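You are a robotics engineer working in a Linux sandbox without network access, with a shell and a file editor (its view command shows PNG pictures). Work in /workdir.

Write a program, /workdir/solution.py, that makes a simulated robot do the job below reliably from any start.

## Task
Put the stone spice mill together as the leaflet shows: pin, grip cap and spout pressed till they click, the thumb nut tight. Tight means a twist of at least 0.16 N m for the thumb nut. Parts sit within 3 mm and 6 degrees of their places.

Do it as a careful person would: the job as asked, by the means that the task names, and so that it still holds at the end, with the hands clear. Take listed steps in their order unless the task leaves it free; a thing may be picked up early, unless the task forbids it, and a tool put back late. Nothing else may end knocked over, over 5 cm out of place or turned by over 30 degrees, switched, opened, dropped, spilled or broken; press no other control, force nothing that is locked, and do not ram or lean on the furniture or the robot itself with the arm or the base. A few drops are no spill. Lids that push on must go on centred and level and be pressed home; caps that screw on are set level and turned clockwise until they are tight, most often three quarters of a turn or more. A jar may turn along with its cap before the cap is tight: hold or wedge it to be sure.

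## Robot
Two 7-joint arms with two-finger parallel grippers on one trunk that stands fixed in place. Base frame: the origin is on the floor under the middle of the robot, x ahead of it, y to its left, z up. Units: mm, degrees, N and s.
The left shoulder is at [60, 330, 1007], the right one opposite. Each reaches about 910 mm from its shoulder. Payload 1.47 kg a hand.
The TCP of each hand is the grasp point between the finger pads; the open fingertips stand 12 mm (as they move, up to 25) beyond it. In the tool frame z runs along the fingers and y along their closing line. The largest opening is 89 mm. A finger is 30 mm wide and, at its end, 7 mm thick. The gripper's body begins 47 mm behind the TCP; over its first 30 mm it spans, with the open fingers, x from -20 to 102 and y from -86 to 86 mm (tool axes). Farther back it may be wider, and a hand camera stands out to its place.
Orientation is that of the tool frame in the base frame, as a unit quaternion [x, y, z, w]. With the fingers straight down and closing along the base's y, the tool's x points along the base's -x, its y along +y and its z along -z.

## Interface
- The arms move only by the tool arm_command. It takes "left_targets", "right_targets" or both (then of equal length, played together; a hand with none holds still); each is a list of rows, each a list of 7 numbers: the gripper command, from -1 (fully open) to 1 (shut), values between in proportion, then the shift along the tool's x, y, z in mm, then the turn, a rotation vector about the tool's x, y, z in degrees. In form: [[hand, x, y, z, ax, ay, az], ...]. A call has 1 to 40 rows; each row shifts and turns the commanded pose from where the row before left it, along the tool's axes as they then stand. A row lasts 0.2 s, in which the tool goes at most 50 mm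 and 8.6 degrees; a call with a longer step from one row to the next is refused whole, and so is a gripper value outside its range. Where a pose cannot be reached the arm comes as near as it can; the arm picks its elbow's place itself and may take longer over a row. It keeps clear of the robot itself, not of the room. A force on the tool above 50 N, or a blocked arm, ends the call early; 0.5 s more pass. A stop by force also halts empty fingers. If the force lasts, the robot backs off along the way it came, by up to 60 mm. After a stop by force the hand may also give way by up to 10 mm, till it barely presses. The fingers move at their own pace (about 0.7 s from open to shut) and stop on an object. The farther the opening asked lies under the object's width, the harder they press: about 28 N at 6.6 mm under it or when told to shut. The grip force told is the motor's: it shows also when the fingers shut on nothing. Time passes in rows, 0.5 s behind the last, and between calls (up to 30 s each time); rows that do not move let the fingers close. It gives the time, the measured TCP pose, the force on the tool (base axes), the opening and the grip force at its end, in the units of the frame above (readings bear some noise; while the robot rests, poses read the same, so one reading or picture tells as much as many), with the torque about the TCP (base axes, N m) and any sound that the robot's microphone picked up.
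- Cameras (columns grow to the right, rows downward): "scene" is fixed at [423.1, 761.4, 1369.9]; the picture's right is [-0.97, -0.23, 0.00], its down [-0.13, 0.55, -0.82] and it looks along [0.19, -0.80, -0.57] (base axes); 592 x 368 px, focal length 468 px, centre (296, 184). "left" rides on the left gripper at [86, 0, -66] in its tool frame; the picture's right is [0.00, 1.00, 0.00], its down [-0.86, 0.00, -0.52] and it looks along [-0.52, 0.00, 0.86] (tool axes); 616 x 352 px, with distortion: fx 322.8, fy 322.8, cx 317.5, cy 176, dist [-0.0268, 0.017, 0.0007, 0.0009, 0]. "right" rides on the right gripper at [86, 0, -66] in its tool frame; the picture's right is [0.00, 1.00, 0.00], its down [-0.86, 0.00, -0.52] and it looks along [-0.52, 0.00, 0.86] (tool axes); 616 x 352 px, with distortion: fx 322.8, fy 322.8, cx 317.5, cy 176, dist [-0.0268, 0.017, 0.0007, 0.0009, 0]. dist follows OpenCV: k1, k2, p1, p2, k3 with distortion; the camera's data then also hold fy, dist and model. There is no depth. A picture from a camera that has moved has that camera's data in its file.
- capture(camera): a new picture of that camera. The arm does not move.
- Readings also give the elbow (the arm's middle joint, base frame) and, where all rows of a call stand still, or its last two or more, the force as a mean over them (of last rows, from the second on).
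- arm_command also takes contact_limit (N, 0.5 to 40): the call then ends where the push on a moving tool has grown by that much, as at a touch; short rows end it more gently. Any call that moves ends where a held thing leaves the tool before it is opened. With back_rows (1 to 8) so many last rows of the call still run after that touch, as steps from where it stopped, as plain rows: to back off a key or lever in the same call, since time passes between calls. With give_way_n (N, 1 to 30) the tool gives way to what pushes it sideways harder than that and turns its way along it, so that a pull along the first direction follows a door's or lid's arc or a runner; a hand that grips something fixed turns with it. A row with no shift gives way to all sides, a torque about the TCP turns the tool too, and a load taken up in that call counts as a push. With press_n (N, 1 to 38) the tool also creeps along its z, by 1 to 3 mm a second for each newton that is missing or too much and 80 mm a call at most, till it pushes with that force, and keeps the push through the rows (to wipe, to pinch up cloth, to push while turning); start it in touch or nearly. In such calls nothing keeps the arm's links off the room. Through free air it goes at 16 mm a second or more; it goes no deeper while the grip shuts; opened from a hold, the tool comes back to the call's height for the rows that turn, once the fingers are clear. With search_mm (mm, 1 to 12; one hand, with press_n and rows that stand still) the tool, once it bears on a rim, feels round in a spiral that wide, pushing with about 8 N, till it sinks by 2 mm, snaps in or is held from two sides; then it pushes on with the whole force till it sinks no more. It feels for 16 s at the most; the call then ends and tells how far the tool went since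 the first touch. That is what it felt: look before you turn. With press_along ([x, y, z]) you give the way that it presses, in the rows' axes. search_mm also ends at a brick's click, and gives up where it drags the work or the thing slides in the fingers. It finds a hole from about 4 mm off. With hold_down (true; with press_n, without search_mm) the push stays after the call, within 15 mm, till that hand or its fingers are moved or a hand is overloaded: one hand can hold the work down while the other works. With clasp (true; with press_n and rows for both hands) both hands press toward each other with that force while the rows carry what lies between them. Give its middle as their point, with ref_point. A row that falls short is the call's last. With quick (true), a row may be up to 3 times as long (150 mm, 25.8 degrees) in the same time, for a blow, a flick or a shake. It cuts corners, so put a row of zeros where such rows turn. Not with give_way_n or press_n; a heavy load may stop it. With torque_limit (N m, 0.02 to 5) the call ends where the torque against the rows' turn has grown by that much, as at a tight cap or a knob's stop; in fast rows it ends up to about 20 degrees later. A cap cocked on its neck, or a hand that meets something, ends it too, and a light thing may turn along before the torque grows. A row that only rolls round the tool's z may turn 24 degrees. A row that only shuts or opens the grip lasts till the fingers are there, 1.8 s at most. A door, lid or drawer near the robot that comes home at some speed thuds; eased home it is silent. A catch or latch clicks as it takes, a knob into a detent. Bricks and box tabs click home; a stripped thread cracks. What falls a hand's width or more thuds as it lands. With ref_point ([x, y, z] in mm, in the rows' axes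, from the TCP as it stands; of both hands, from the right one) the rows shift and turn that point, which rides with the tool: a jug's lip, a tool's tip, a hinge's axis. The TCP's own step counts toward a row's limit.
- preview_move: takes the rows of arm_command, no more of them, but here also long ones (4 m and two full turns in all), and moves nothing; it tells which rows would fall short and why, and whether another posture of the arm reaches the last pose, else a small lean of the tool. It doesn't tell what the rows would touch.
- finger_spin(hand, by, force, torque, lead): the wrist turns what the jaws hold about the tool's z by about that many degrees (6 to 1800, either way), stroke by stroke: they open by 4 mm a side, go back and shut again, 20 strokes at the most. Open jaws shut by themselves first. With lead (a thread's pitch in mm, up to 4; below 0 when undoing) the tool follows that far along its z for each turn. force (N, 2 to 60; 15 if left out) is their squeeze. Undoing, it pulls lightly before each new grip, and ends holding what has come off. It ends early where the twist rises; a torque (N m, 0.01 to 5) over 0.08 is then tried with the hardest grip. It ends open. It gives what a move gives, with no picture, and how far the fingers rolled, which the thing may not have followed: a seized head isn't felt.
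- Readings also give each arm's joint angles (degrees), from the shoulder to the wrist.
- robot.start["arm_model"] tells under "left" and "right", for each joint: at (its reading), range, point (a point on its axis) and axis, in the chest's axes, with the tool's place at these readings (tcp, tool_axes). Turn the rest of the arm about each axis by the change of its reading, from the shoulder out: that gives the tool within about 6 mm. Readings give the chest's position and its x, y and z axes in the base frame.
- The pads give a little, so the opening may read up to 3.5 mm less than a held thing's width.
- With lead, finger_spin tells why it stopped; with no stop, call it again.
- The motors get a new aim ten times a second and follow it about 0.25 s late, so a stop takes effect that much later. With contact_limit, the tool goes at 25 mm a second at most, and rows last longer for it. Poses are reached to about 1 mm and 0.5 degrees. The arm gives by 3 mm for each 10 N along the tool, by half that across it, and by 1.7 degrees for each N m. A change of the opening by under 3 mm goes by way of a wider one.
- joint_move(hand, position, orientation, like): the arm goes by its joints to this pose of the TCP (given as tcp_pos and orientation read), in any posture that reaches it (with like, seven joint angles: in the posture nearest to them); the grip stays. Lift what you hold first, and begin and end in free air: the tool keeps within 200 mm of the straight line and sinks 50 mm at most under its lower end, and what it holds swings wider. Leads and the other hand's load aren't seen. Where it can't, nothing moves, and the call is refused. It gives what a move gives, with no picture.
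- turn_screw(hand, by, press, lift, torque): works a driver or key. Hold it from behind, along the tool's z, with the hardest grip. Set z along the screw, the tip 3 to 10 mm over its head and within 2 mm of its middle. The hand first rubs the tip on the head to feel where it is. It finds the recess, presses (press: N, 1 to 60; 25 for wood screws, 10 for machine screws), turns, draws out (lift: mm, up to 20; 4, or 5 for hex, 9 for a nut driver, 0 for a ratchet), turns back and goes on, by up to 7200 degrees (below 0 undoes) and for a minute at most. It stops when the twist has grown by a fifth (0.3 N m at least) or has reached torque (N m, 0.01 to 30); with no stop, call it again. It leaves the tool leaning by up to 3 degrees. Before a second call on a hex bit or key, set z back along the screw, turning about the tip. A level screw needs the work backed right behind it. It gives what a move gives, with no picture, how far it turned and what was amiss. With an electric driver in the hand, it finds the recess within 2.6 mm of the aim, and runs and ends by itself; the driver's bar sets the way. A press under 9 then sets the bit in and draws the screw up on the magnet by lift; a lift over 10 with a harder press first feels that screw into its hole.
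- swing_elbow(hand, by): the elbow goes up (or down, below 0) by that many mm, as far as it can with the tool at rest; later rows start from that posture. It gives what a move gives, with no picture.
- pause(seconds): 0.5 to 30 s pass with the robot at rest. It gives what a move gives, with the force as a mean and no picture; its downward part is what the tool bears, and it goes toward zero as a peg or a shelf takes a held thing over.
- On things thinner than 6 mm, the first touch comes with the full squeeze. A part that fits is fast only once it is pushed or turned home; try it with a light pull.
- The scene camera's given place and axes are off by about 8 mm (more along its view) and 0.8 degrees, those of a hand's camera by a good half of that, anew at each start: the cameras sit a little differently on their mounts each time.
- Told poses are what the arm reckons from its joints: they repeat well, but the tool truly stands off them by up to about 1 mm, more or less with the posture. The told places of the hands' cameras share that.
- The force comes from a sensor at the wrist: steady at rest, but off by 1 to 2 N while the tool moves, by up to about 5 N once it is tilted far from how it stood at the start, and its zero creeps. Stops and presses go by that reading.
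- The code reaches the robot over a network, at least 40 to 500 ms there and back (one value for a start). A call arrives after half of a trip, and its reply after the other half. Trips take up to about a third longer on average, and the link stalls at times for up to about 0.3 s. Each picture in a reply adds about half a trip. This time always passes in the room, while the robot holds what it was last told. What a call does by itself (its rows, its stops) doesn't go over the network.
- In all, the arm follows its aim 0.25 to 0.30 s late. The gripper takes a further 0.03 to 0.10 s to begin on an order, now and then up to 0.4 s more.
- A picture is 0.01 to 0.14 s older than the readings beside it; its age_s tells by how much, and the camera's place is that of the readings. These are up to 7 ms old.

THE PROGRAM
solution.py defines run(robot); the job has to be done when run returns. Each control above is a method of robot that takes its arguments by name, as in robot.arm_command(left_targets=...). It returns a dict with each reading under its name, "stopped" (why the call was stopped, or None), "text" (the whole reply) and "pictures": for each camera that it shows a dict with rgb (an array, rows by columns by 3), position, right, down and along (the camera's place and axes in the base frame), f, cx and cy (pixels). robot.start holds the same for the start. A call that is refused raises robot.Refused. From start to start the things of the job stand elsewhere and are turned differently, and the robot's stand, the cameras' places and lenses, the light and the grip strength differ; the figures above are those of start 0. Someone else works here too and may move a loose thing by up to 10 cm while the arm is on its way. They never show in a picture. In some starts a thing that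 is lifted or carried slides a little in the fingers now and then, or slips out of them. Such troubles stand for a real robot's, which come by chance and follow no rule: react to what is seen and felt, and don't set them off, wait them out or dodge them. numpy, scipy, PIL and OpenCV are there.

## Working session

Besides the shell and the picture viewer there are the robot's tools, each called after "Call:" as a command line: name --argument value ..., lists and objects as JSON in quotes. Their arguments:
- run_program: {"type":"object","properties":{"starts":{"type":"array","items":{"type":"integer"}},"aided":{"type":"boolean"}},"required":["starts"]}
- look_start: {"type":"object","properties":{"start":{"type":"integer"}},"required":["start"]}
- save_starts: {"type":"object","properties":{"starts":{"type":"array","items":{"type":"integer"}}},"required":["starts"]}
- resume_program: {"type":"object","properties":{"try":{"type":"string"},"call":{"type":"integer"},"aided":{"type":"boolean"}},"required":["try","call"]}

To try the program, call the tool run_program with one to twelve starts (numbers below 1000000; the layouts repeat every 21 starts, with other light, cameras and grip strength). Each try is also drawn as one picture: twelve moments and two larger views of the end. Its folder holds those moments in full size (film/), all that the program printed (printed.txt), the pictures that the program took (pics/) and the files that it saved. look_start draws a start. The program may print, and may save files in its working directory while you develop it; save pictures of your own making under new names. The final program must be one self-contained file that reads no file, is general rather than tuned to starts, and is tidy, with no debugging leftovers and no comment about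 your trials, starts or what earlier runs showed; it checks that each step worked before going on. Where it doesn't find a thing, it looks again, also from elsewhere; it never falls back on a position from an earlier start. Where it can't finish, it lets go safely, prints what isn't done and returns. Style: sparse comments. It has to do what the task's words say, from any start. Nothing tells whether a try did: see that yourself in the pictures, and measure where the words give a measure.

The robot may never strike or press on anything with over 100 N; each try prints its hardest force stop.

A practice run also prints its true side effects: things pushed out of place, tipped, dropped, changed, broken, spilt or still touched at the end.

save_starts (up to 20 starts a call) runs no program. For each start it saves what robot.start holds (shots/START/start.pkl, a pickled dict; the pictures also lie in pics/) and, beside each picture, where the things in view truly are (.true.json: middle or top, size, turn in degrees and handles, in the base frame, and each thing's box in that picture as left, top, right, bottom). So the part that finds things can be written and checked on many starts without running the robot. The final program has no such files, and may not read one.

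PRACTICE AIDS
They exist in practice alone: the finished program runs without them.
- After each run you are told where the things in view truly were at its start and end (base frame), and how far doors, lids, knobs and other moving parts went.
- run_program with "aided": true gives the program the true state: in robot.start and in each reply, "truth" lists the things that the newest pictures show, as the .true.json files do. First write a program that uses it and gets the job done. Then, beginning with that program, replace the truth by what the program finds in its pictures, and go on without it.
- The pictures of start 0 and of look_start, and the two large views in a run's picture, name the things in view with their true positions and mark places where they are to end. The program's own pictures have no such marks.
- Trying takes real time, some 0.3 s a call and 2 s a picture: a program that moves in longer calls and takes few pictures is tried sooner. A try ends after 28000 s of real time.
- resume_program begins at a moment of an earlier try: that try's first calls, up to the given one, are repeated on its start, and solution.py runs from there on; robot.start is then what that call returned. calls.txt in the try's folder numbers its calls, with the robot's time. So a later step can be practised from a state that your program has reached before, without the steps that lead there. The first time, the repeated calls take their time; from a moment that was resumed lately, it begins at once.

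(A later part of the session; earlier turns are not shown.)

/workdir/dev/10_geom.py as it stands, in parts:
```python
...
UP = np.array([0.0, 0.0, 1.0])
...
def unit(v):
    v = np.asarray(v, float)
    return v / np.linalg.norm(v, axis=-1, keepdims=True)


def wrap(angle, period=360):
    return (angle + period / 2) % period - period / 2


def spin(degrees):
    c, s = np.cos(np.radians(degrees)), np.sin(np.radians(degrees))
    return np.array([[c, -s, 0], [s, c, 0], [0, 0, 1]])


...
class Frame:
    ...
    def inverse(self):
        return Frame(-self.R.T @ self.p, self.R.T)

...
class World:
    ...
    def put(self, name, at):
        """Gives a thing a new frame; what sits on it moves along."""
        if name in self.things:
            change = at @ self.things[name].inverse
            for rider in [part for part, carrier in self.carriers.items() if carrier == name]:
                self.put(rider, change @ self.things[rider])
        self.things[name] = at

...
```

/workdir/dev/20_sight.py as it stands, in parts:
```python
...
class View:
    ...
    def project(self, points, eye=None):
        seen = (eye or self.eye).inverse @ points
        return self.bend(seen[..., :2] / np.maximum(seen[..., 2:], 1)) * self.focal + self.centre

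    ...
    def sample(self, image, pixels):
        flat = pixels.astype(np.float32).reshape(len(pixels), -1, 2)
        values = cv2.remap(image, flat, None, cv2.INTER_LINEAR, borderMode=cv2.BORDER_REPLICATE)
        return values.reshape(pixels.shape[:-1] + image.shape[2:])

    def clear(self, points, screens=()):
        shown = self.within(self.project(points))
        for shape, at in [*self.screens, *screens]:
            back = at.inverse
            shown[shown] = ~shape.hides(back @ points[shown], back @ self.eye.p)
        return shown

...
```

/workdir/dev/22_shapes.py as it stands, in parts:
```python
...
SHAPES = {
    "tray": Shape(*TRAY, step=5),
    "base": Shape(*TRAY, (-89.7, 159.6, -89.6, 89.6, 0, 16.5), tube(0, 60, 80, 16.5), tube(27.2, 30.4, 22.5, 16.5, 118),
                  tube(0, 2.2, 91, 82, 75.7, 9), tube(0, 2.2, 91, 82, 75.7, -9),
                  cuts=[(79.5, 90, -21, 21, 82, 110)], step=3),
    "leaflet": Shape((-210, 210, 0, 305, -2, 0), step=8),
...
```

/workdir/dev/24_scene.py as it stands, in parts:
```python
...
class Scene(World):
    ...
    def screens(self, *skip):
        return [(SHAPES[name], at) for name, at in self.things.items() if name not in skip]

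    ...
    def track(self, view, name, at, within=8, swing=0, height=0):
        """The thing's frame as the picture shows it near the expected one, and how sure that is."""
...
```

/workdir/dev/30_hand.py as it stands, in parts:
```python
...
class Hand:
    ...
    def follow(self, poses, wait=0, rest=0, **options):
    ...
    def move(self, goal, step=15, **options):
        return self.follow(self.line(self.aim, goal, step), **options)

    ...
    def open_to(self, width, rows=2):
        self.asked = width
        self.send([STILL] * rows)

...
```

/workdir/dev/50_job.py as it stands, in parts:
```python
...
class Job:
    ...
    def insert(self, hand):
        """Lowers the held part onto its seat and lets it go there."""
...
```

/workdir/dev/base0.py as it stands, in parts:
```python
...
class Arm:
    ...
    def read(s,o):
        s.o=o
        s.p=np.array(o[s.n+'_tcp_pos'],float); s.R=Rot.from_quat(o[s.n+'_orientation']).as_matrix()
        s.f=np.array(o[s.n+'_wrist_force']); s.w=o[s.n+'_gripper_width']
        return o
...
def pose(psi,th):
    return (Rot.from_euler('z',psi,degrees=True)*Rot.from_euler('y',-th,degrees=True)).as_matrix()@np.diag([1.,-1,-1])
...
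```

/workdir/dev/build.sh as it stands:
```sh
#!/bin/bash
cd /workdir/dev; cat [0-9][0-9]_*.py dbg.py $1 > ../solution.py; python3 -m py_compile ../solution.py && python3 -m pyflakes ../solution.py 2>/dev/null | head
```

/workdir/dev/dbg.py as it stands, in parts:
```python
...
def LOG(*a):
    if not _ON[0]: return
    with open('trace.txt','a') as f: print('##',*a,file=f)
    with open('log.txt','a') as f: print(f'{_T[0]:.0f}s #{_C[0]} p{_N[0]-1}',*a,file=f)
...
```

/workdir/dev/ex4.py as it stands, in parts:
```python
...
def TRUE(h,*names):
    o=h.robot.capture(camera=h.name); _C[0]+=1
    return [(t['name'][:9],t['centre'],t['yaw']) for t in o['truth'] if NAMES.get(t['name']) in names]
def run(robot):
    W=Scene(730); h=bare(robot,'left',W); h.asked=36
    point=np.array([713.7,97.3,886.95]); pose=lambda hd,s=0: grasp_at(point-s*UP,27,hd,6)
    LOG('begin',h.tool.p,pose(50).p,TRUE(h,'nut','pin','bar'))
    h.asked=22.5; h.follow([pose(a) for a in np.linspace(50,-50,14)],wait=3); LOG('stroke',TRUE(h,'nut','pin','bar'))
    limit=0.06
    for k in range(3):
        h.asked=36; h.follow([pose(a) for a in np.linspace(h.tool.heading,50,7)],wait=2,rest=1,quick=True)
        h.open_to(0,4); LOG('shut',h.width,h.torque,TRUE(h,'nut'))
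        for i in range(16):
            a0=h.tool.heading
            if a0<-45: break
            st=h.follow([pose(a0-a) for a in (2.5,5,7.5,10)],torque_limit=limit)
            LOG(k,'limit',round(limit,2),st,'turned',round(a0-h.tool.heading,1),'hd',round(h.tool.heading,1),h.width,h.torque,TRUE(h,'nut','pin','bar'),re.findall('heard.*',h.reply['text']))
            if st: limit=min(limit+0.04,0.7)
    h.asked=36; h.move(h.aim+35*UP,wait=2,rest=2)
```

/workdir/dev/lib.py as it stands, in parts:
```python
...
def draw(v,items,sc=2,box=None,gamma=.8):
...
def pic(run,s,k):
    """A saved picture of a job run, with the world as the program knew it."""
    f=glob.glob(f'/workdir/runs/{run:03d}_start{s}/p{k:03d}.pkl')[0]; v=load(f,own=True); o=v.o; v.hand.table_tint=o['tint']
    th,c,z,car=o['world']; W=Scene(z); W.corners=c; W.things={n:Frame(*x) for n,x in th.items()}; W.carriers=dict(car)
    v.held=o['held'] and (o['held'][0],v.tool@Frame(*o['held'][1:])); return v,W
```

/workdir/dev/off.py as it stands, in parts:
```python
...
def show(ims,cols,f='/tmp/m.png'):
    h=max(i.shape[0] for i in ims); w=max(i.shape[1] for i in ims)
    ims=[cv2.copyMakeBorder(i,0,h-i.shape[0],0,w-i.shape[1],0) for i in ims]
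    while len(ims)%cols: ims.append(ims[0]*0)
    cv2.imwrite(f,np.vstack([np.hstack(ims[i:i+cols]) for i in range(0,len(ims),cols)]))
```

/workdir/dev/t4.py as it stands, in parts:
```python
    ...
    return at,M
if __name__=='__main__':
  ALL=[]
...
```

```bash
cd /workdir/runs/013_start5; cat log.txt | cut -c1-220
```

```text
473s #1 p-1 begin [713.3  98.6 913.5] [713.40018287  96.94269185 912.64255967] [('drive bar', [713.0, 97.0, 860.0], -89.0), ('pivot pin', [713.0, 97.0, 850.0], 143.0), ('thumb nut', [713.0, 97.0, 885.0], 86.0)]
478s #3 p-1 stroke [('drive bar', [713.0, 97.0, 860.0], -89.0), ('pivot pin', [713.0, 97.0, 850.0], 141.0), ('thumb nut', [713.0, 98.0, 884.0], -14.0)]
484s #6 p-1 shut 27.9 [-0.05 -0.03  0.  ] [('thumb nut', [713.0, 98.0, 884.0], -15.0)]
486s #8 p-1 0 limit 0.06 False turned 10.0 hd 39.8 27.9 [-0.03  0.01  0.02] [('drive bar', [713.0, 97.0, 860.0], -89.0), ('pivot pin', [713.0, 97.0, 850.0], 139.0), ('thumb nut', [713.0, 97.0, 884.0], -25.0)] []
488s #10 p-1 0 limit 0.06 False turned 10.0 hd 29.8 27.9 [-0.01  0.02  0.02] [('drive bar', [713.0, 97.0, 860.0], -89.0), ('pivot pin', [713.0, 97.0, 850.0], 138.0), ('thumb nut', [713.0, 97.0, 884.0], -35.0)] []
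490s #12 p-1 0 limit 0.06 False turned 10.0 hd 19.8 27.9 [-0.02  0.02  0.02] [('drive bar', [713.0, 97.0, 860.0], -89.0), ('pivot pin', [713.0, 97.0, 850.0], 135.0), ('thumb nut', [713.0, 97.0, 884.0], -45.0)] []
492s #14 p-1 0 limit 0.06 True turned 5.3 hd 14.5 27.9 [ 0.02 -0.02 -0.01] [('drive bar', [713.0, 97.0, 860.0], -89.0), ('pivot pin', [713.0, 97.0, 850.0], 133.0), ('thumb nut', [713.0, 97.0, 884.0], -50.0)] []
494s #16 p-1 0 limit 0.1 True turned 3.8 hd 10.7 27.9 [-0.03  0.01 -0.01] [('drive bar', [713.0, 97.0, 860.0], -89.0), ('pivot pin', [713.0, 97.0, 850.0], 131.0), ('thumb nut', [713.0, 97.0, 884.0], -54.0)] []
496s #18 p-1 0 limit 0.14 True turned 4.4 hd 6.3 27.9 [ 0.03 -0.01 -0.01] [('drive bar', [713.0, 97.0, 860.0], -89.0), ('pivot pin', [713.0, 97.0, 850.0], 130.0), ('thumb nut', [713.0, 97.0, 884.0], -59.0)] []
498s #20 p-1 0 limit 0.18 True turned 5.2 hd 1.1 27.9 [ 0.04  0.   -0.02] [('drive bar', [713.0, 97.0, 860.0], -89.0), ('pivot pin', [713.0, 97.0, 850.0], 128.0), ('thumb nut', [713.0, 97.0, 884.0], -64.0)] []
501s #22 p-1 0 limit 0.22 False turned 9.6 hd -8.5 27.9 [-0.01 -0.03  0.04] [('drive bar', [713.0, 97.0, 860.0], -89.0), ('pivot pin', [713.0, 97.0, 850.0], 121.0), ('thumb nut', [713.0, 97.0, 884.0], -73.0)] []
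504s #24 p-1 0 limit 0.22 True turned 7.9 hd -16.4 27.9 [-0.02  0.03 -0.02] [('drive bar', [713.0, 97.0, 860.0], -89.0), ('pivot pin', [713.0, 97.0, 850.0], 115.0), ('thumb nut', [713.0, 97.0, 884.0], -81.0)] []
506s #26 p-1 0 limit 0.26 True turned 3.7 hd -20.1 27.9 [ 0.02  0.01 -0.01] [('drive bar', [713.0, 97.0, 860.0], -89.0), ('pivot pin', [713.0, 97.0, 850.0], 113.0), ('thumb nut', [713.0, 97.0, 884.0], -85.0)] []
508s #28 p-1 0 limit 0.3 False turned 9.8 hd -29.8 27.9 [0.   0.05 0.03] [('drive bar', [713.0, 97.0, 860.0], -89.0), ('pivot pin', [713.0, 97.0, 850.0], 104.0), ('thumb nut', [713.0, 97.0, 884.0], -95.0)] []
510s #30 p-1 0 limit 0.3 False turned 10.1 hd -39.9 27.9 [0.   0.03 0.02] [('drive bar', [713.0, 97.0, 860.0], -89.0), ('pivot pin', [713.0, 97.0, 850.0], 95.0), ('thumb nut', [713.0, 97.0, 884.0], -104.0)] []
513s #32 p-1 0 limit 0.3 False turned 9.8 hd -49.7 27.9 [-0.01  0.03  0.02] [('drive bar', [713.0, 97.0, 860.0], -89.0), ('pivot pin', [713.0, 97.0, 850.0], 86.0), ('thumb nut', [713.0, 97.0, 884.0], -114.0)] []
518s #35 p-1 shut 27.2 [-0.03  0.07  0.01] [('thumb nut', [713.0, 97.0, 884.0], -114.0)]
520s #37 p-1 1 limit 0.3 True turned 4.8 hd 45.5 27.2 [ 0.    0.04 -0.03] [('drive bar', [713.0, 97.0, 860.0], -89.0), ('pivot pin', [713.0, 97.0, 850.0], 84.0), ('thumb nut', [713.0, 98.0, 884.0], -119.0)] []
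523s #39 p-1 1 limit 0.34 False turned 9.9 hd 35.6 27.2 [-0.01  0.01  0.04] [('drive bar', [713.0, 97.0, 860.0], -89.0), ('pivot pin', [713.0, 97.0, 850.0], 75.0), ('thumb nut', [713.0, 97.0, 884.0], -129.0)] []
526s #41 p-1 1 limit 0.34 False turned 9.9 hd 25.7 27.2 [-0.02  0.08  0.15] [('drive bar', [713.0, 97.0, 860.0], -89.0), ('pivot pin', [713.0, 97.0, 850.0], 68.0), ('thumb nut', [713.0, 97.0, 884.0], -139.0)] []
527s #43 p-1 1 limit 0.34 True turned 2.5 hd 23.2 27.2 [-0.01 -0.01 -0.01] [('drive bar', [713.0, 97.0, 860.0], -89.0), ('pivot pin', [713.0, 97.0, 850.0], 67.0), ('thumb nut', [713.0, 97.0, 884.0], -140.0)] []
529s #45 p-1 1 limit 0.38 True turned 2.2 hd 21.0 27.2 [-0.01  0.05 -0.02] [('drive bar', [713.0, 97.0, 860.0], -89.0), ('pivot pin', [713.0, 97.0, 850.0], 65.0), ('thumb nut', [713.0, 97.0, 884.0], -142.0)] []
531s #47 p-1 1 limit 0.42 True turned 3.9 hd 17.1 27.2 [-0.01  0.   -0.01] [('drive bar', [713.0, 97.0, 860.0], -89.0), ('pivot pin', [713.0, 97.0, 850.0], 61.0), ('thumb nut', [713.0, 97.0, 884.0], -146.0)] []
533s #49 p-1 1 limit 0.46 True turned 3.0 hd 14.0 27.2 [ 0.01  0.03 -0.01] [('drive bar', [713.0, 97.0, 860.0], -89.0), ('pivot pin', [713.0, 97.0, 850.0], 58.0), ('thumb nut', [713.0, 97.0, 884.0], -149.0)] []
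535s #51 p-1 1 limit 0.5 True turned 4.0 hd 10.0 27.2 [ 0.01  0.03 -0.02] [('drive bar', [713.0, 97.0, 860.0], -89.0), ('pivot pin', [713.0, 97.0, 850.0], 55.0), ('thumb nut', [713.0, 97.0, 884.0], -152.0)] []
537s #53 p-1 1 limit 0.54 True turned 5.8 hd 4.3 27.2 [-0.02  0.05 -0.01] [('drive bar', [713.0, 97.0, 860.0], -89.0), ('pivot pin', [713.0, 97.0, 850.0], 49.0), ('thumb nut', [713.0, 97.0, 884.0], -158.0)] []
539s #55 p-1 1 limit 0.58 False turned 10.0 hd -5.7 27.2 [0.   0.02 0.03] [('drive bar', [713.0, 97.0, 860.0], -89.0), ('pivot pin', [713.0, 97.0, 850.0], 39.0), ('thumb nut', [713.0, 98.0, 884.0], -168.0)] []
542s #57 p-1 1 limit 0.58 False turned 9.8 hd -15.5 27.2 [-0.03 -0.01  0.02] [('drive bar', [713.0, 97.0, 860.0], -89.0), ('pivot pin', [713.0, 97.0, 850.0], 30.0), ('thumb nut', [713.0, 97.0, 884.0], -177.0)] []
544s #59 p-1 1 limit 0.58 False turned 10.0 hd -25.6 27.2 [-0.01  0.02  0.01] [('drive bar', [713.0, 97.0, 860.0], -89.0), ('pivot pin', [713.0, 97.0, 850.0], 20.0), ('thumb nut', [713.0, 97.0, 884.0], 173.0)] []
546s #61 p-1 1 limit 0.58 True turned 4.5 hd -30.1 27.2 [ 0.   -0.01 -0.02] [('drive bar', [713.0, 97.0, 860.0], -89.0), ('pivot pin', [713.0, 97.0, 850.0], 16.0), ('thumb nut', [713.0, 97.0, 884.0], 169.0)] []
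548s #63 p-1 1 limit 0.62 False turned 9.8 hd -39.9 27.2 [-0.06  0.03  0.01] [('drive bar', [713.0, 97.0, 860.0], -89.0), ('pivot pin', [713.0, 97.0, 850.0], 6.0), ('thumb nut', [713.0, 97.0, 884.0], 159.0)] []
551s #65 p-1 1 limit 0.62 False turned 9.6 hd -49.5 27.2 [0.   0.01 0.01] [('drive bar', [713.0, 97.0, 860.0], -89.0), ('pivot pin', [713.0, 97.0, 850.0], -4.0), ('thumb nut', [713.0, 97.0, 884.0], 150.0)] []
556s #68 p-1 shut 27.6 [0.02 0.04 0.  ] [('thumb nut', [713.0, 97.0, 884.0], 150.0)]
558s #70 p-1 2 limit 0.62 False turned 9.7 hd 40.4 27.2 [-0.02  0.01  0.01] [('drive bar', [713.0, 97.0, 860.0], -89.0), ('pivot pin', [713.0, 97.0, 850.0], -11.0), ('thumb nut', [713.0, 97.0, 884.0], 143.0)] []
560s #72 p-1 2 limit 0.62 False turned 9.9 hd 30.5 27.2 [-0.02 -0.01  0.01] [('drive bar', [713.0, 97.0, 860.0], -89.0), ('pivot pin', [713.0, 97.0, 850.0], -19.0), ('thumb nut', [713.0, 97.0, 884.0], 134.0)] []
563s #74 p-1 2 limit 0.62 False turned 10.0 hd 20.5 26.8 [-0.02  0.04  0.02] [('drive bar', [713.0, 97.0, 860.0], -89.0), ('pivot pin', [713.0, 97.0, 850.0], -28.0), ('thumb nut', [713.0, 98.0, 884.0], 125.0)] []
565s #76 p-1 2 limit 0.62 False turned 9.8 hd 10.7 27.2 [0.   0.04 0.02] [('drive bar', [713.0, 97.0, 860.0], -89.0), ('pivot pin', [713.0, 97.0, 850.0], -37.0), ('thumb nut', [713.0, 97.0, 884.0], 116.0)] []
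568s #78 p-1 2 limit 0.62 False turned 10.1 hd 0.6 27.2 [0.02 0.03 0.02] [('drive bar', [713.0, 97.0, 860.0], -89.0), ('pivot pin', [713.0, 97.0, 850.0], -46.0), ('thumb nut', [713.0, 97.0, 884.0], 107.0)] []
570s #80 p-1 2 limit 0.62 False turned 9.6 hd -9.1 27.2 [0.   0.04 0.01] [('drive bar', [713.0, 97.0, 860.0], -89.0), ('pivot pin', [713.0, 97.0, 850.0], -55.0), ('thumb nut', [713.0, 97.0, 884.0], 98.0)] []
573s #82 p-1 2 limit 0.62 False turned 9.6 hd -18.7 27.2 [ 0.01 -0.02  0.03] [('drive bar', [713.0, 97.0, 860.0], -89.0), ('pivot pin', [713.0, 97.0, 850.0], -64.0), ('thumb nut', [713.0, 97.0, 884.0], 89.0)] []
575s #84 p-1 2 limit 0.62 False turned 9.7 hd -28.4 27.2 [0.04 0.05 0.02] [('drive bar', [713.0, 97.0, 860.0], -89.0), ('pivot pin', [713.0, 97.0, 850.0], -73.0), ('thumb nut', [713.0, 97.0, 884.0], 80.0)] []
578s #86 p-1 2 limit 0.62 False turned 9.8 hd -38.2 27.2 [-0.02  0.02  0.02] [('drive bar', [713.0, 97.0, 860.0], -89.0), ('pivot pin', [713.0, 97.0, 850.0], -83.0), ('thumb nut', [713.0, 97.0, 884.0], 70.0)] []
580s #88 p-1 2 limit 0.62 False turned 9.8 hd -48.1 27.2 [-0.01  0.04  0.02] [('drive bar', [713.0, 97.0, 860.0], -89.0), ('pivot pin', [713.0, 97.0, 850.0], -92.0), ('thumb nut', [713.0, 97.0, 884.0], 61.0)] []
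```

```bash
cd /workdir/dev; python3 - <<'E'
s=open('ex4.py').read()
a=s.index("    limit=0.06")
s=s[:a]+'''    def rel():
        T=TRUE(h,'nut','pin','steel'); d={t[0]:t for t in T}
        return [t[1][2] for t in T],[t[2] for t in T],'rel',(d['thumb nut'][2]-d['pivot pin'][2])%360-360
    def back():
        h.asked=36; h.follow([pose(a) for a in np.linspace(h.tool.heading,50,7)],wait=2,rest=1,quick=True)
    back(); h.asked=22.5
    st=h.follow([pose(a) for a in np.linspace(50,-50,14)],wait=3,torque_limit=0.15); LOG('stroke',st,round(h.tool.heading,1),rel())
    back(); h.open_to(0,4)
    for limit,step in ((.22,4),(.22,4),(.22,4),(.28,4),(.28,4),(.28,4),(.28,8),(.28,8),(.35,8),(.35,8),(.5,8),(.5,8)):
        a0=h.tool.heading
        if a0<-20: back(); h.open_to(0,4); a0=h.tool.heading
        st=h.follow([pose(a0-a) for a in np.arange(step,25,step)],torque_limit=limit)
        LOG('limit',limit,step,st,'turned',round(a0-h.tool.heading,1),h.width,h.torque,rel(),re.findall('heard.*',h.reply['text']))
    for lim in (4,8):
        z=h.tool.p[2]; st=h.follow([h.aim+k*UP for k in range(1,7)],contact_limit=lim); LOG('pull',lim,st,round(h.tool.p[2]-z,1),h.force,rel())
    h.asked=36; h.move(h.aim+35*UP,wait=2,rest=2); LOG('end',rel())
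'''
open('ex5.py','w').write(s)
E
./build.sh ex5.py; export OMP_NUM_THREADS=1; python3 -c "
from lib import *
for k in (13,16,23,26,31,34,35,36,40):
    v,W=pic(12,5,k); print(k,[(t['name'],t['centre'],t['yaw']) for t in v.o['truth'] if t['name'] in('pivot pin','thumb nut','steel washer')])
ims=[]
for s,k in ((9,16),(9,18),(9,21),(9,23),(5,17),(5,19),(5,23),(5,25)):
    v,W=pic(12,s,k); t=v.truth['stone']; c=v.project(t@[0,0,26]); ims.append(draw(v,[np.array([c])],sc=1.5)[:,:])
show(ims,2)
"
```

```text
13 [('steel washer', [743.0, -217.0, 745.0], -89.0), ('pivot pin', [714.0, 97.0, 850.0], -163.0), ('thumb nut', [544.0, 1.0, 739.0], -26.0)]
16 [('steel washer', [743.0, -217.0, 745.0], -89.0), ('pivot pin', [714.0, 97.0, 850.0], -163.0), ('thumb nut', [544.0, 1.0, 739.0], -26.0)]
23 [('steel washer', [743.0, -217.0, 745.0], -89.0), ('pivot pin', [714.0, 97.0, 850.0], -163.0), ('thumb nut', [544.0, 1.0, 739.0], -26.0)]
26 [('steel washer', [743.0, -217.0, 745.0], -89.0), ('pivot pin', [714.0, 97.0, 850.0], -163.0), ('thumb nut', [544.0, 1.0, 739.0], -26.0)]
31 [('steel washer', [714.0, 97.0, 872.0], 66.0), ('pivot pin', [714.0, 97.0, 850.0], -163.0), ('thumb nut', [544.0, 1.0, 739.0], -26.0)]
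34 [('steel washer', [714.0, 97.0, 872.0], 66.0), ('pivot pin', [714.0, 97.0, 850.0], -162.0), ('thumb nut', [714.0, 97.0, 892.0], -9.0)]
35 [('steel washer', [714.0, 97.0, 872.0], 66.0), ('pivot pin', [714.0, 97.0, 850.0], -162.0), ('thumb nut', [714.0, 97.0, 892.0], -9.0)]
36 [('steel washer', [714.0, 97.0, 872.0], 66.0), ('pivot pin', [713.0, 97.0, 850.0], -130.0), ('thumb nut', [713.0, 97.0, 884.0], 23.0)]
40 [('steel washer', [714.0, 97.0, 872.0], 66.0), ('pivot pin', [713.0, 97.0, 850.0], -130.0), ('thumb nut', [713.0, 97.0, 884.0], 23.0)]
```

Call:
resume_program --try "012_start5" --call 152 --aided true

```text
start 5: the program crashed; ended at 485 s after 6 calls; force stops 0; side effects: chakki nut is still touched; picture: runs/014_start5/film.png
truly, at the start (base frame, mm): spice mill base middle [714.0, 62.0, 782.0], turned -89.0 degrees; top millstone middle [757.0, 280.0, 778.0], turned -77.0 degrees; brass spacer middle [551.0, 249.0, 738.0], turned -170.0 degrees; drive bar middle [553.0, 137.0, 740.0], turned -45.0 degrees; steel washer middle [743.0, -217.0, 745.0], turned -89.0 degrees; leather washer middle [678.0, -219.0, 745.0], turned -89.0 degrees; mill grip middle [606.0, 291.0, 757.0], turned 33.0 degrees; flour cup middle [786.0, -128.0, 748.0], turned -123.0 degrees; flour sieve middle [680.0, -121.0, 740.0], turned 53.0 degrees; pivot pin middle [813.0, -215.0, 773.0], turned -179.0 degrees; thumb nut middle [544.0, 1.0, 739.0], turned -26.0 degrees; grip cap middle [537.0, 304.0, 739.0], turned -24.0 degrees; flour spout middle [547.0, -75.0, 739.0], turned -12.0 degrees; kulfi stick middle [556.0, 464.0, 798.0], turned -90.0 degrees; kulfi stick middle [556.0, 500.0, 798.0], turned -90.0 degrees; parts rest middle [738.0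, -217.0, 743.0], turned -179.0 degrees
truly, at the end (base frame, mm): spice mill base middle [714.0, 62.0, 782.0], turned -89.0 degrees; top millstone middle [713.0, 97.0, 882.0], turned -89.0 degrees; brass spacer middle [713.0, 97.0, 842.0], turned -170.0 degrees; drive bar middle [713.0, 97.0, 860.0], turned -89.0 degrees; steel washer middle [714.0, 97.0, 872.0], turned 66.0 degrees; leather washer middle [677.0, -219.0, 745.0], turned -88.0 degrees; mill grip middle [606.0, 291.0, 757.0], turned 33.0 degrees; flour cup middle [786.0, -128.0, 748.0], turned -123.0 degrees; flour sieve middle [680.0, -121.0, 740.0], turned 53.0 degrees; thumb nut middle [713.0, 97.0, 884.0], turned -51.0 degrees; grip cap middle [537.0, 304.0, 739.0], turned -24.0 degrees; flour spout middle [547.0, -75.0, 739.0], turned -12.0 degrees; spice mill leaflet middle [944.0, 57.0, 863.0], turned -90.0 degrees; parts rest middle [737.0, -217.0, 743.0], turned -178.0 degrees; green mould lid middle [747.0, 475.0, 739.0], turned 180.0 degrees
Traceback (most recent call last):
  File "solution.py", line 1602, in run
    st=h.follow([pose(a) for a in np.linspace(50,-50,14)],wait=3,torque_limit=0.15); LOG('stroke',st,round(h.tool.heading,1),rel())
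                                                                                                                             ~~~^^
  File "solution.py", line 1598, in rel
    return [t[1][2] for t in T],[t[2] for t in T],'rel',(d['thumb nut'][2]-d['pivot pin'][2])%360-360
                                                                           ~^^^^^^^^^^^^^
KeyError: 'pivot pin'
```

View /tmp/m.png

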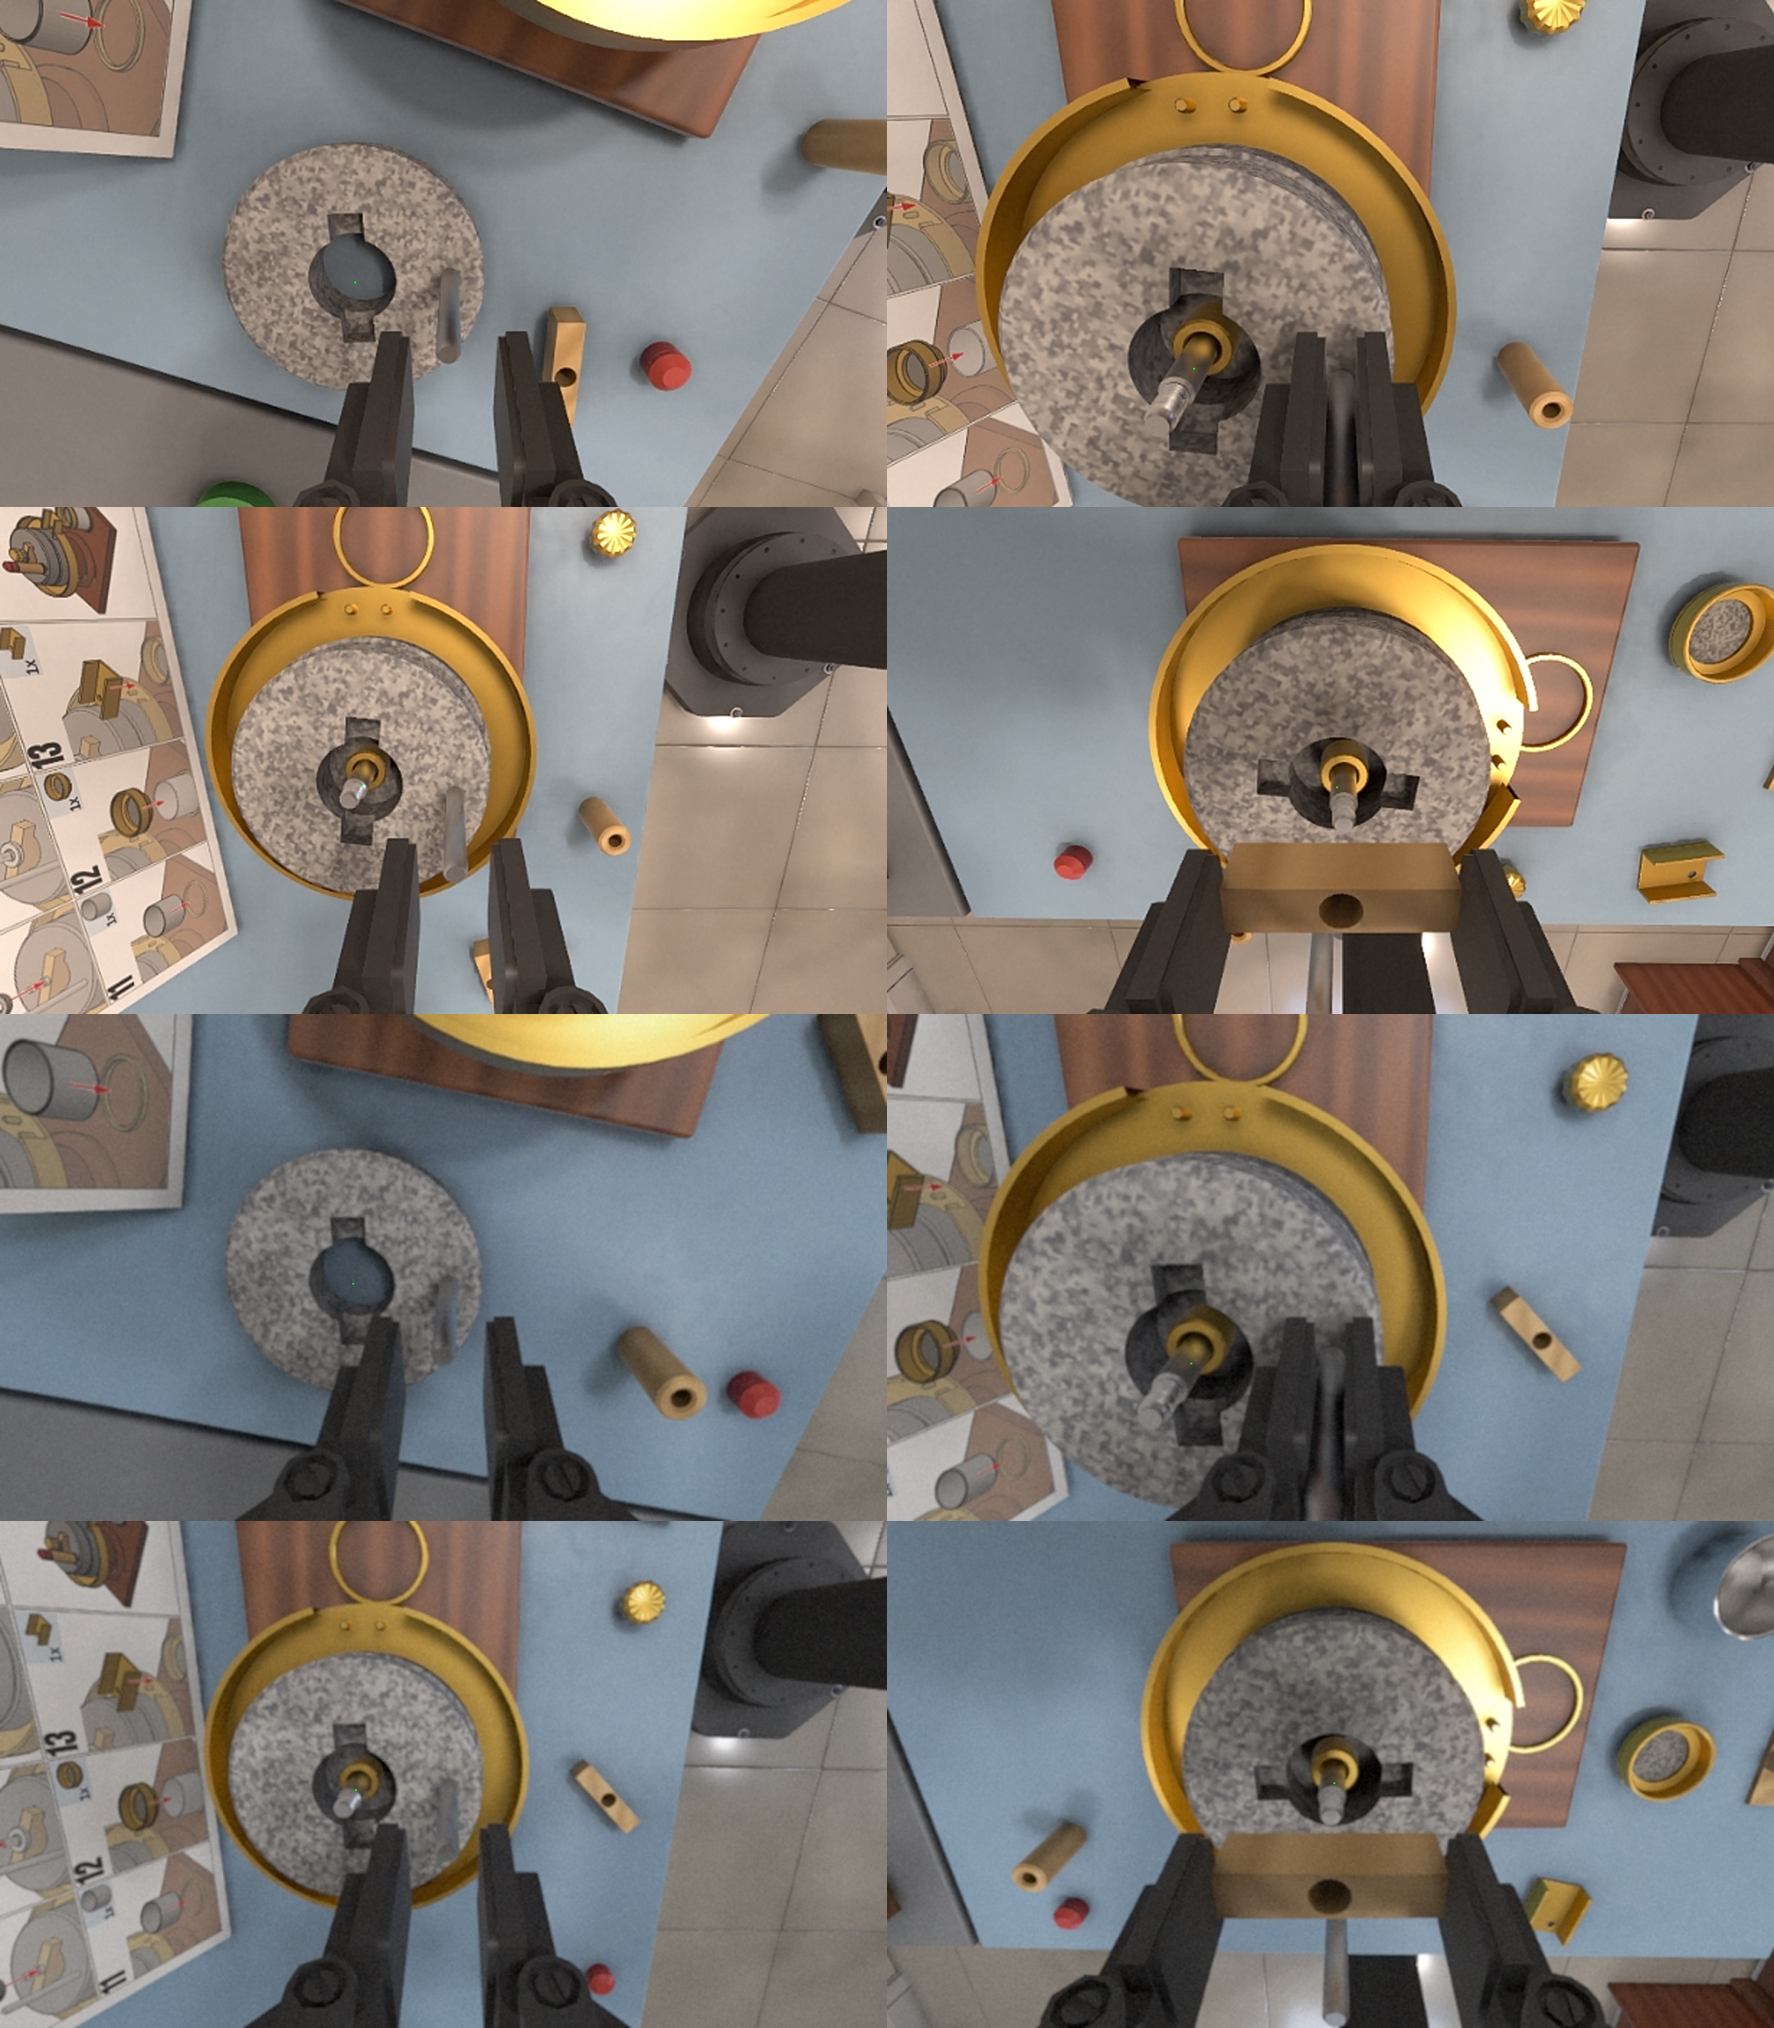

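```bash
cd /workdir/dev; sed -i "s/(d\['thumb nut'\]\[2\]-d\['pivot pin'\]\[2\])%360-360/len(d)==3 and (d['thumb nut'][2]-d['pivot pin'][2])%360-360/" ex5.py; ./build.sh ex5.py
```

```text
(no output)
```

Call:
resume_program --try "012_start5" --call 152 --aided true

```text
start 5: the program ran to its end; ended at 519 s after 38 calls; force stops 0; side effects: none; picture: runs/015_start5/film.png
truly, at the start (base frame, mm): spice mill base middle [714.0, 62.0, 782.0], turned -89.0 degrees; top millstone middle [757.0, 280.0, 778.0], turned -77.0 degrees; brass spacer middle [551.0, 249.0, 738.0], turned -170.0 degrees; drive bar middle [553.0, 137.0, 740.0], turned -45.0 degrees; steel washer middle [743.0, -217.0, 745.0], turned -89.0 degrees; leather washer middle [678.0, -219.0, 745.0], turned -89.0 degrees; mill grip middle [606.0, 291.0, 757.0], turned 33.0 degrees; flour cup middle [786.0, -128.0, 748.0], turned -123.0 degrees; flour sieve middle [680.0, -121.0, 740.0], turned 53.0 degrees; pivot pin middle [813.0, -215.0, 773.0], turned -179.0 degrees; thumb nut middle [544.0, 1.0, 739.0], turned -26.0 degrees; grip cap middle [537.0, 304.0, 739.0], turned -24.0 degrees; flour spout middle [547.0, -75.0, 739.0], turned -12.0 degrees; kulfi stick middle [556.0, 464.0, 798.0], turned -90.0 degrees; kulfi stick middle [556.0, 500.0, 798.0], turned -90.0 degrees; parts rest middle [738.0, -217.0, 743.0], turned -179.0 degrees
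truly, at the end (base frame, mm): spice mill base middle [714.0, 62.0, 782.0], turned -89.0 degrees; top millstone middle [713.0, 97.0, 882.0], turned -89.0 degrees; brass spacer middle [713.0, 97.0, 842.0], turned -170.0 degrees; drive bar middle [713.0, 97.0, 860.0], turned -89.0 degrees; steel washer middle [714.0, 97.0, 872.0], turned 66.0 degrees; leather washer middle [677.0, -219.0, 745.0], turned -88.0 degrees; mill grip middle [606.0, 291.0, 757.0], turned 33.0 degrees; flour cup middle [786.0, -128.0, 748.0], turned -123.0 degrees; flour sieve middle [680.0, -121.0, 740.0], turned 53.0 degrees; thumb nut middle [713.0, 97.0, 884.0], turned -98.0 degrees; grip cap middle [537.0, 304.0, 739.0], turned -24.0 degrees; flour spout middle [547.0, -75.0, 739.0], turned -12.0 degrees; spice mill leaflet middle [944.0, 57.0, 863.0], turned -90.0 degrees; parts rest middle [737.0, -217.0, 743.0], turned -178.0 degrees; kulfi stick middle [556.0, 464.0, 798.0], turned -90.0 degrees; green mould lid middle [747.0, 475.0, 739.0], turned 180.0 degrees
```

```bash
cd /workdir/runs/015_start5; cat log.txt | cut -c1-220
```

```text
473s #1 p-1 begin [713.3  98.6 913.5] [713.40018287  96.94269185 912.64255967] [('drive bar', [713.0, 97.0, 860.0], -89.0), ('thumb nut', [713.0, 97.0, 885.0], 86.0)]
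478s #3 p-1 stroke [('drive bar', [713.0, 97.0, 860.0], -89.0), ('thumb nut', [713.0, 98.0, 884.0], -14.0)]
485s #6 p-1 stroke True 12.0 ([872.0, 884.0], [66.0, -50.0], 'rel', False)
492s #10 p-1 limit 0.22 4 True turned 7.5 27.6 [ 0.02  0.01 -0.02] ([872.0, 884.0], [66.0, -58.0], 'rel', False) []
494s #12 p-1 limit 0.22 4 True turned 2.9 27.2 [ 0.    0.02 -0.02] ([872.0, 884.0], [66.0, -62.0], 'rel', False) []
495s #14 p-1 limit 0.22 4 True turned 1.6 27.2 [ 0.    0.07 -0.03] ([872.0, 884.0], [66.0, -66.0], 'rel', False) []
497s #16 p-1 limit 0.28 4 True turned 3.0 27.2 [ 0.01  0.   -0.02] ([872.0, 884.0], [66.0, -69.0], 'rel', False) []
499s #18 p-1 limit 0.28 4 True turned 2.3 27.2 [ 0.04  0.07 -0.02] ([872.0, 884.0], [66.0, -71.0], 'rel', False) []
500s #20 p-1 limit 0.28 4 True turned 2.8 27.2 [ 0.02  0.02 -0.02] ([872.0, 884.0], [66.0, -74.0], 'rel', False) []
502s #22 p-1 limit 0.28 8 True turned 4.6 27.2 [ 0.01 -0.02 -0.02] ([872.0, 884.0], [66.0, -78.0], 'rel', False) []
504s #24 p-1 limit 0.28 8 True turned 2.0 27.2 [-0.04  0.04 -0.03] ([872.0, 884.0], [66.0, -80.0], 'rel', False) []
505s #26 p-1 limit 0.35 8 True turned 2.3 27.2 [-0.05  0.15 -0.04] ([872.0, 884.0], [66.0, -83.0], 'rel', False) []
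507s #28 p-1 limit 0.35 8 True turned 2.4 27.2 [ 0.02  0.04 -0.02] ([872.0, 884.0], [66.0, -84.0], 'rel', False) []
508s #30 p-1 limit 0.5 8 True turned 4.2 27.6 [ 0.    0.   -0.02] ([872.0, 884.0], [66.0, -86.0], 'rel', False) []
511s #32 p-1 limit 0.5 8 False turned 23.7 27.9 [0.02 0.04 0.02] ([872.0, 884.0], [66.0, -98.0], 'rel', False) []
513s #34 p-1 pull 4 True 0.0 [ 0.4  0.2 -0.9] ([872.0, 884.0], [66.0, -98.0], 'rel', False)
516s #36 p-1 pull 8 True 0.0 [-0.6  0.2 -2.6] ([872.0, 884.0], [66.0, -98.0], 'rel', False)
518s #38 p-1 end ([872.0, 884.0], [66.0, -98.0], 'rel', False)
```

```bash
cd /workdir/dev; export OMP_NUM_THREADS=1; cat > t16.py <<'E'
from lib import *
def keyhole(r=19.9,w=7.8,l=31.5):
    a=np.linspace(np.arcsin(w/r)+.06,np.pi-np.arcsin(w/r)-.06,22); arc=np.c_[np.cos(a),np.sin(a)]
    rows=[np.c_[r*arc,arc]]+[[(s*x,w,0,1) for x in np.arange(19.5,l-.5,.7)] for s in (1,-1)]+[[(l,y,1,0) for y in np.arange(-w+1,w-.5,1.2)]]
    half=np.vstack(rows); both=np.vstack([half,-half])
    return np.insert(both[:,:2],2,26.4,1),np.insert(both[:,2:],2,0,1)
def fit_stone(view,at,screens,within,swing,rim=1,key=1,kw={}):
    P,N=keyhole(**kw); a=np.radians(np.arange(0,360,4)); out=np.c_[np.cos(a),np.sin(a),0*a]
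    eye=at.inverse@view.eye.p; facing=np.sum(out*unit(eye-60*out),1)
    R=out*59.8+np.where(facing[:,None]<0,24,0)*UP; ok=(facing<-0.1)|((facing>0.1)&(at.p[2]<760))
    scr=[*screens,(SHAPES['stone'],at)]
    def free(P,N): return view.clear(at@(P+2*N+0.6*UP),scr)&view.clear(at@(P-2*N+(P[:,2:]>0)*3*UP+(P[:,2:]==0)*(2.6*N+3*UP)),scr)
    k=free(P,N); P,N=P[k],N[k]; ok&=free(R,out); R,RN=R[ok],out[ok]
    shade=np.log(view.rgb.sum(-1)+40); tint=view.tint
    def score(changes,gap):
        c,s=np.cos(np.radians(changes[:,2:])),np.sin(np.radians(changes[:,2:]))
        def px(p): return view.project(at@np.stack([c*p[:,0]-s*p[:,1]+changes[:,:1],s*p[:,0]+c*p[:,1]+changes[:,1:2],0*c+p[:,2]],-1))
        sh=cv2.GaussianBlur(shade,(0,0),gap*view.focal[0]/np.linalg.norm(eye)*.6)
        e=np.clip(view.sample(sh,px(P+gap*N))-view.sample(sh,px(P-gap*N)),-.5,.5).sum(1)*key
        if len(R):
            d=np.linalg.norm(view.sample(tint,px(R+gap*RN))-view.sample(tint,px(R-gap*RN)),axis=-1)
            e=e+rim*(d/(d.max(0)+.1)).sum(1)*.4
        return e/(len(P)+len(R))
    best=np.zeros(3); span=np.array([within,within,swing],float)
    for step,gap in ((1.5,1.8),(.6,1),(.25,.7),(.1,.6)):
        grid=best+np.array(list(product(*[np.arange(-np.ceil(s/d),np.ceil(s/d)+1)*d for s,d in zip(span,(step,step,2*step))])))
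        sc=score(grid,gap); best=grid[sc.argmax()]; span=np.array([1,1,2])*step*1.2
    return at@Frame([*best[:2],0],spin(best[2])),sc.max(),len(P),len(R)
if __name__=='__main__':
  ims=[]
  for s in (0,5,9,19):
    L=[l.split() for l in open(f'../runs/012_start{s}/log.txt')]
    ks=sorted({int(l[2][1:]) for l in L if l[3:5] in (['pick','stone'],['placed','stone'],['held','bar'],['held','stone']) or l[3]=='centre'})[:10]
    for k in ks:
        v,W=pic(12,s,k); t=v.truth['stone']; t=Frame(t.p-0.9*UP*(t.p[2]<740),t.R); t0=time.time()
        if v.held and v.held[0]!='stone': v.screens.append((SHAPES[v.held[0]],v.held[1]))
        b=W.things['base']; m=''
        if t.p[2]>800:
            b,q=W.track(v,'base',Frame([*b.p[:2],W.table_z],b.R),10,0,.5); W.put('base',b)
            if t.p[2]<840: t=Frame([*t.p[:2],b.p[2]+104],t.R)
        g=t@Frame([1.3,-2,0],spin(4)); out=''
        for kw in (dict(),dict(rim=0)):
            f,q,n1,n2=fit_stone(v,g,W.screens('stone'),5,9,**kw)
            out+=f' | {(t.inverse@f).p[:2]} {wrap(f.yaw-t.yaw):5.1f} q{q:.2f}'
            if not kw: f0=f
        print(s,k,round(t.p[2]),out,n1,n2,'vs mill',(b.inverse@f0).p[:2] if t.p[2]>800 else '', 'mill err',(t.R.T@(b.p-v.truth['base'].p)) if t.p[2]>800 else '',f'{time.time()-t0:.1f}s')
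        if s in (5,9):
            a=np.arange(-36,36,.2); X=np.stack(np.meshgrid(a,-a[70:-70],26.4),-1)[:,:,0]; im=(255*(v.sample(v.rgb,v.project(f0@X))[...,::-1]/255)**.7).astype(np.uint8).copy()
            for p in keyhole()[0][::2]: im[int((22-p[1])*5),int((36+p[0])*5)]=(0,255,0)
            ims.append(im)
  show(ims,4)
E
python3 t16.py
```

```text
0 16 729  | [-0.85  0.76]   0.1 q0.37 | [-0.85  0.76]   0.1 q0.32 128 46 vs mill  mill err  0.1s
0 17 907  | [-1.17  0.33]   0.5 q0.36 | [-1.17  0.38]   0.3 q0.34 131 34 vs mill [ 0.42 -2.07] mill err [-0.59  0.48  0.21] 0.4s
0 18 834  | [-0.28 -0.26]   0.1 q0.40 | [-0.33 -0.16]   0.3 q0.35 118 32 vs mill [ 0.24 -1.41] mill err [-0.55  0.12 -0.11] 0.3s
0 19 834  | [-0.33 -0.26]   0.0 q0.40 | [-0.34 -0.11]   0.1 q0.35 118 33 vs mill [-0.12  0.34] mill err [-0.29  0.41  0.11] 0.3s
0 20 834  | [-0.45  0.08]  -0.2 q0.41 | [-0.44 -0.02]  -0.2 q0.34 136 44 vs mill [-0.02  0.45] mill err [-0.5   0.63  0.3 ] 0.4s
0 24 834  | [-0.53 -0.17]   0.0 q0.35 | [-0.54 -0.07]   0.0 q0.31 136 27 vs mill [-0.13  0.68] mill err [-0.45  0.16  0.41] 0.4s
0 25 835  | [-0.55  0.03]  -0.1 q0.36 | [-0.55  0.03]  -0.1 q0.31 136 25 vs mill [-0.17  0.72] mill err [-0.42  0.33  0.61] 0.3s
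0 26 835  | [-0.7   0.02]  -0.1 q0.36 | [-0.7   0.02]  -0.1 q0.31 136 26 vs mill [-0.24  0.77] mill err [-0.49  0.27  0.67] 0.3s
0 27 834  | [-0.71  0.27]   0.1 q0.36 | [-0.71  0.27]   0.1 q0.31 136 29 vs mill [-0.16  0.75] mill err [-0.59  0.53 -0.02] 0.4sTraceback (most recent call last):
  File "/workdir/dev/t16.py", line 43, in <module>
    f,q,n1,n2=fit_stone(v,g,W.screens('stone'),5,9,**kw)
              ~~~~~~~~~^^^^^^^^^^^^^^^^^^^^^^^^^^^^^^^^^
  File "/workdir/dev/t16.py", line 27, in fit_stone
    sc=score(grid,gap); best=grid[sc.argmax()]; span=np.array([1,1,2])*step*1.2
  File "/workdir/dev/t16.py", line 19, in score
    e=np.clip(view.sample(sh,px(P+gap*N))-view.sample(sh,px(P-gap*N)),-.5,.5).sum(1)*key
              ~~~~~~~~~~~^^^^^^^^^^^^^^^^
  File "/workdir/dev/20_sight.py", line 144, in sample
    values = cv2.remap(image, flat, None, cv2.INTER_LINEAR, borderMode=cv2.BORDER_REPLICATE)
cv2.error: OpenCV(4.12.0) /io/opencv/modules/imgproc/src/imgwarp.cpp:1703: error: (-215:Assertion failed) !_map1.empty() in function 'remap'
```

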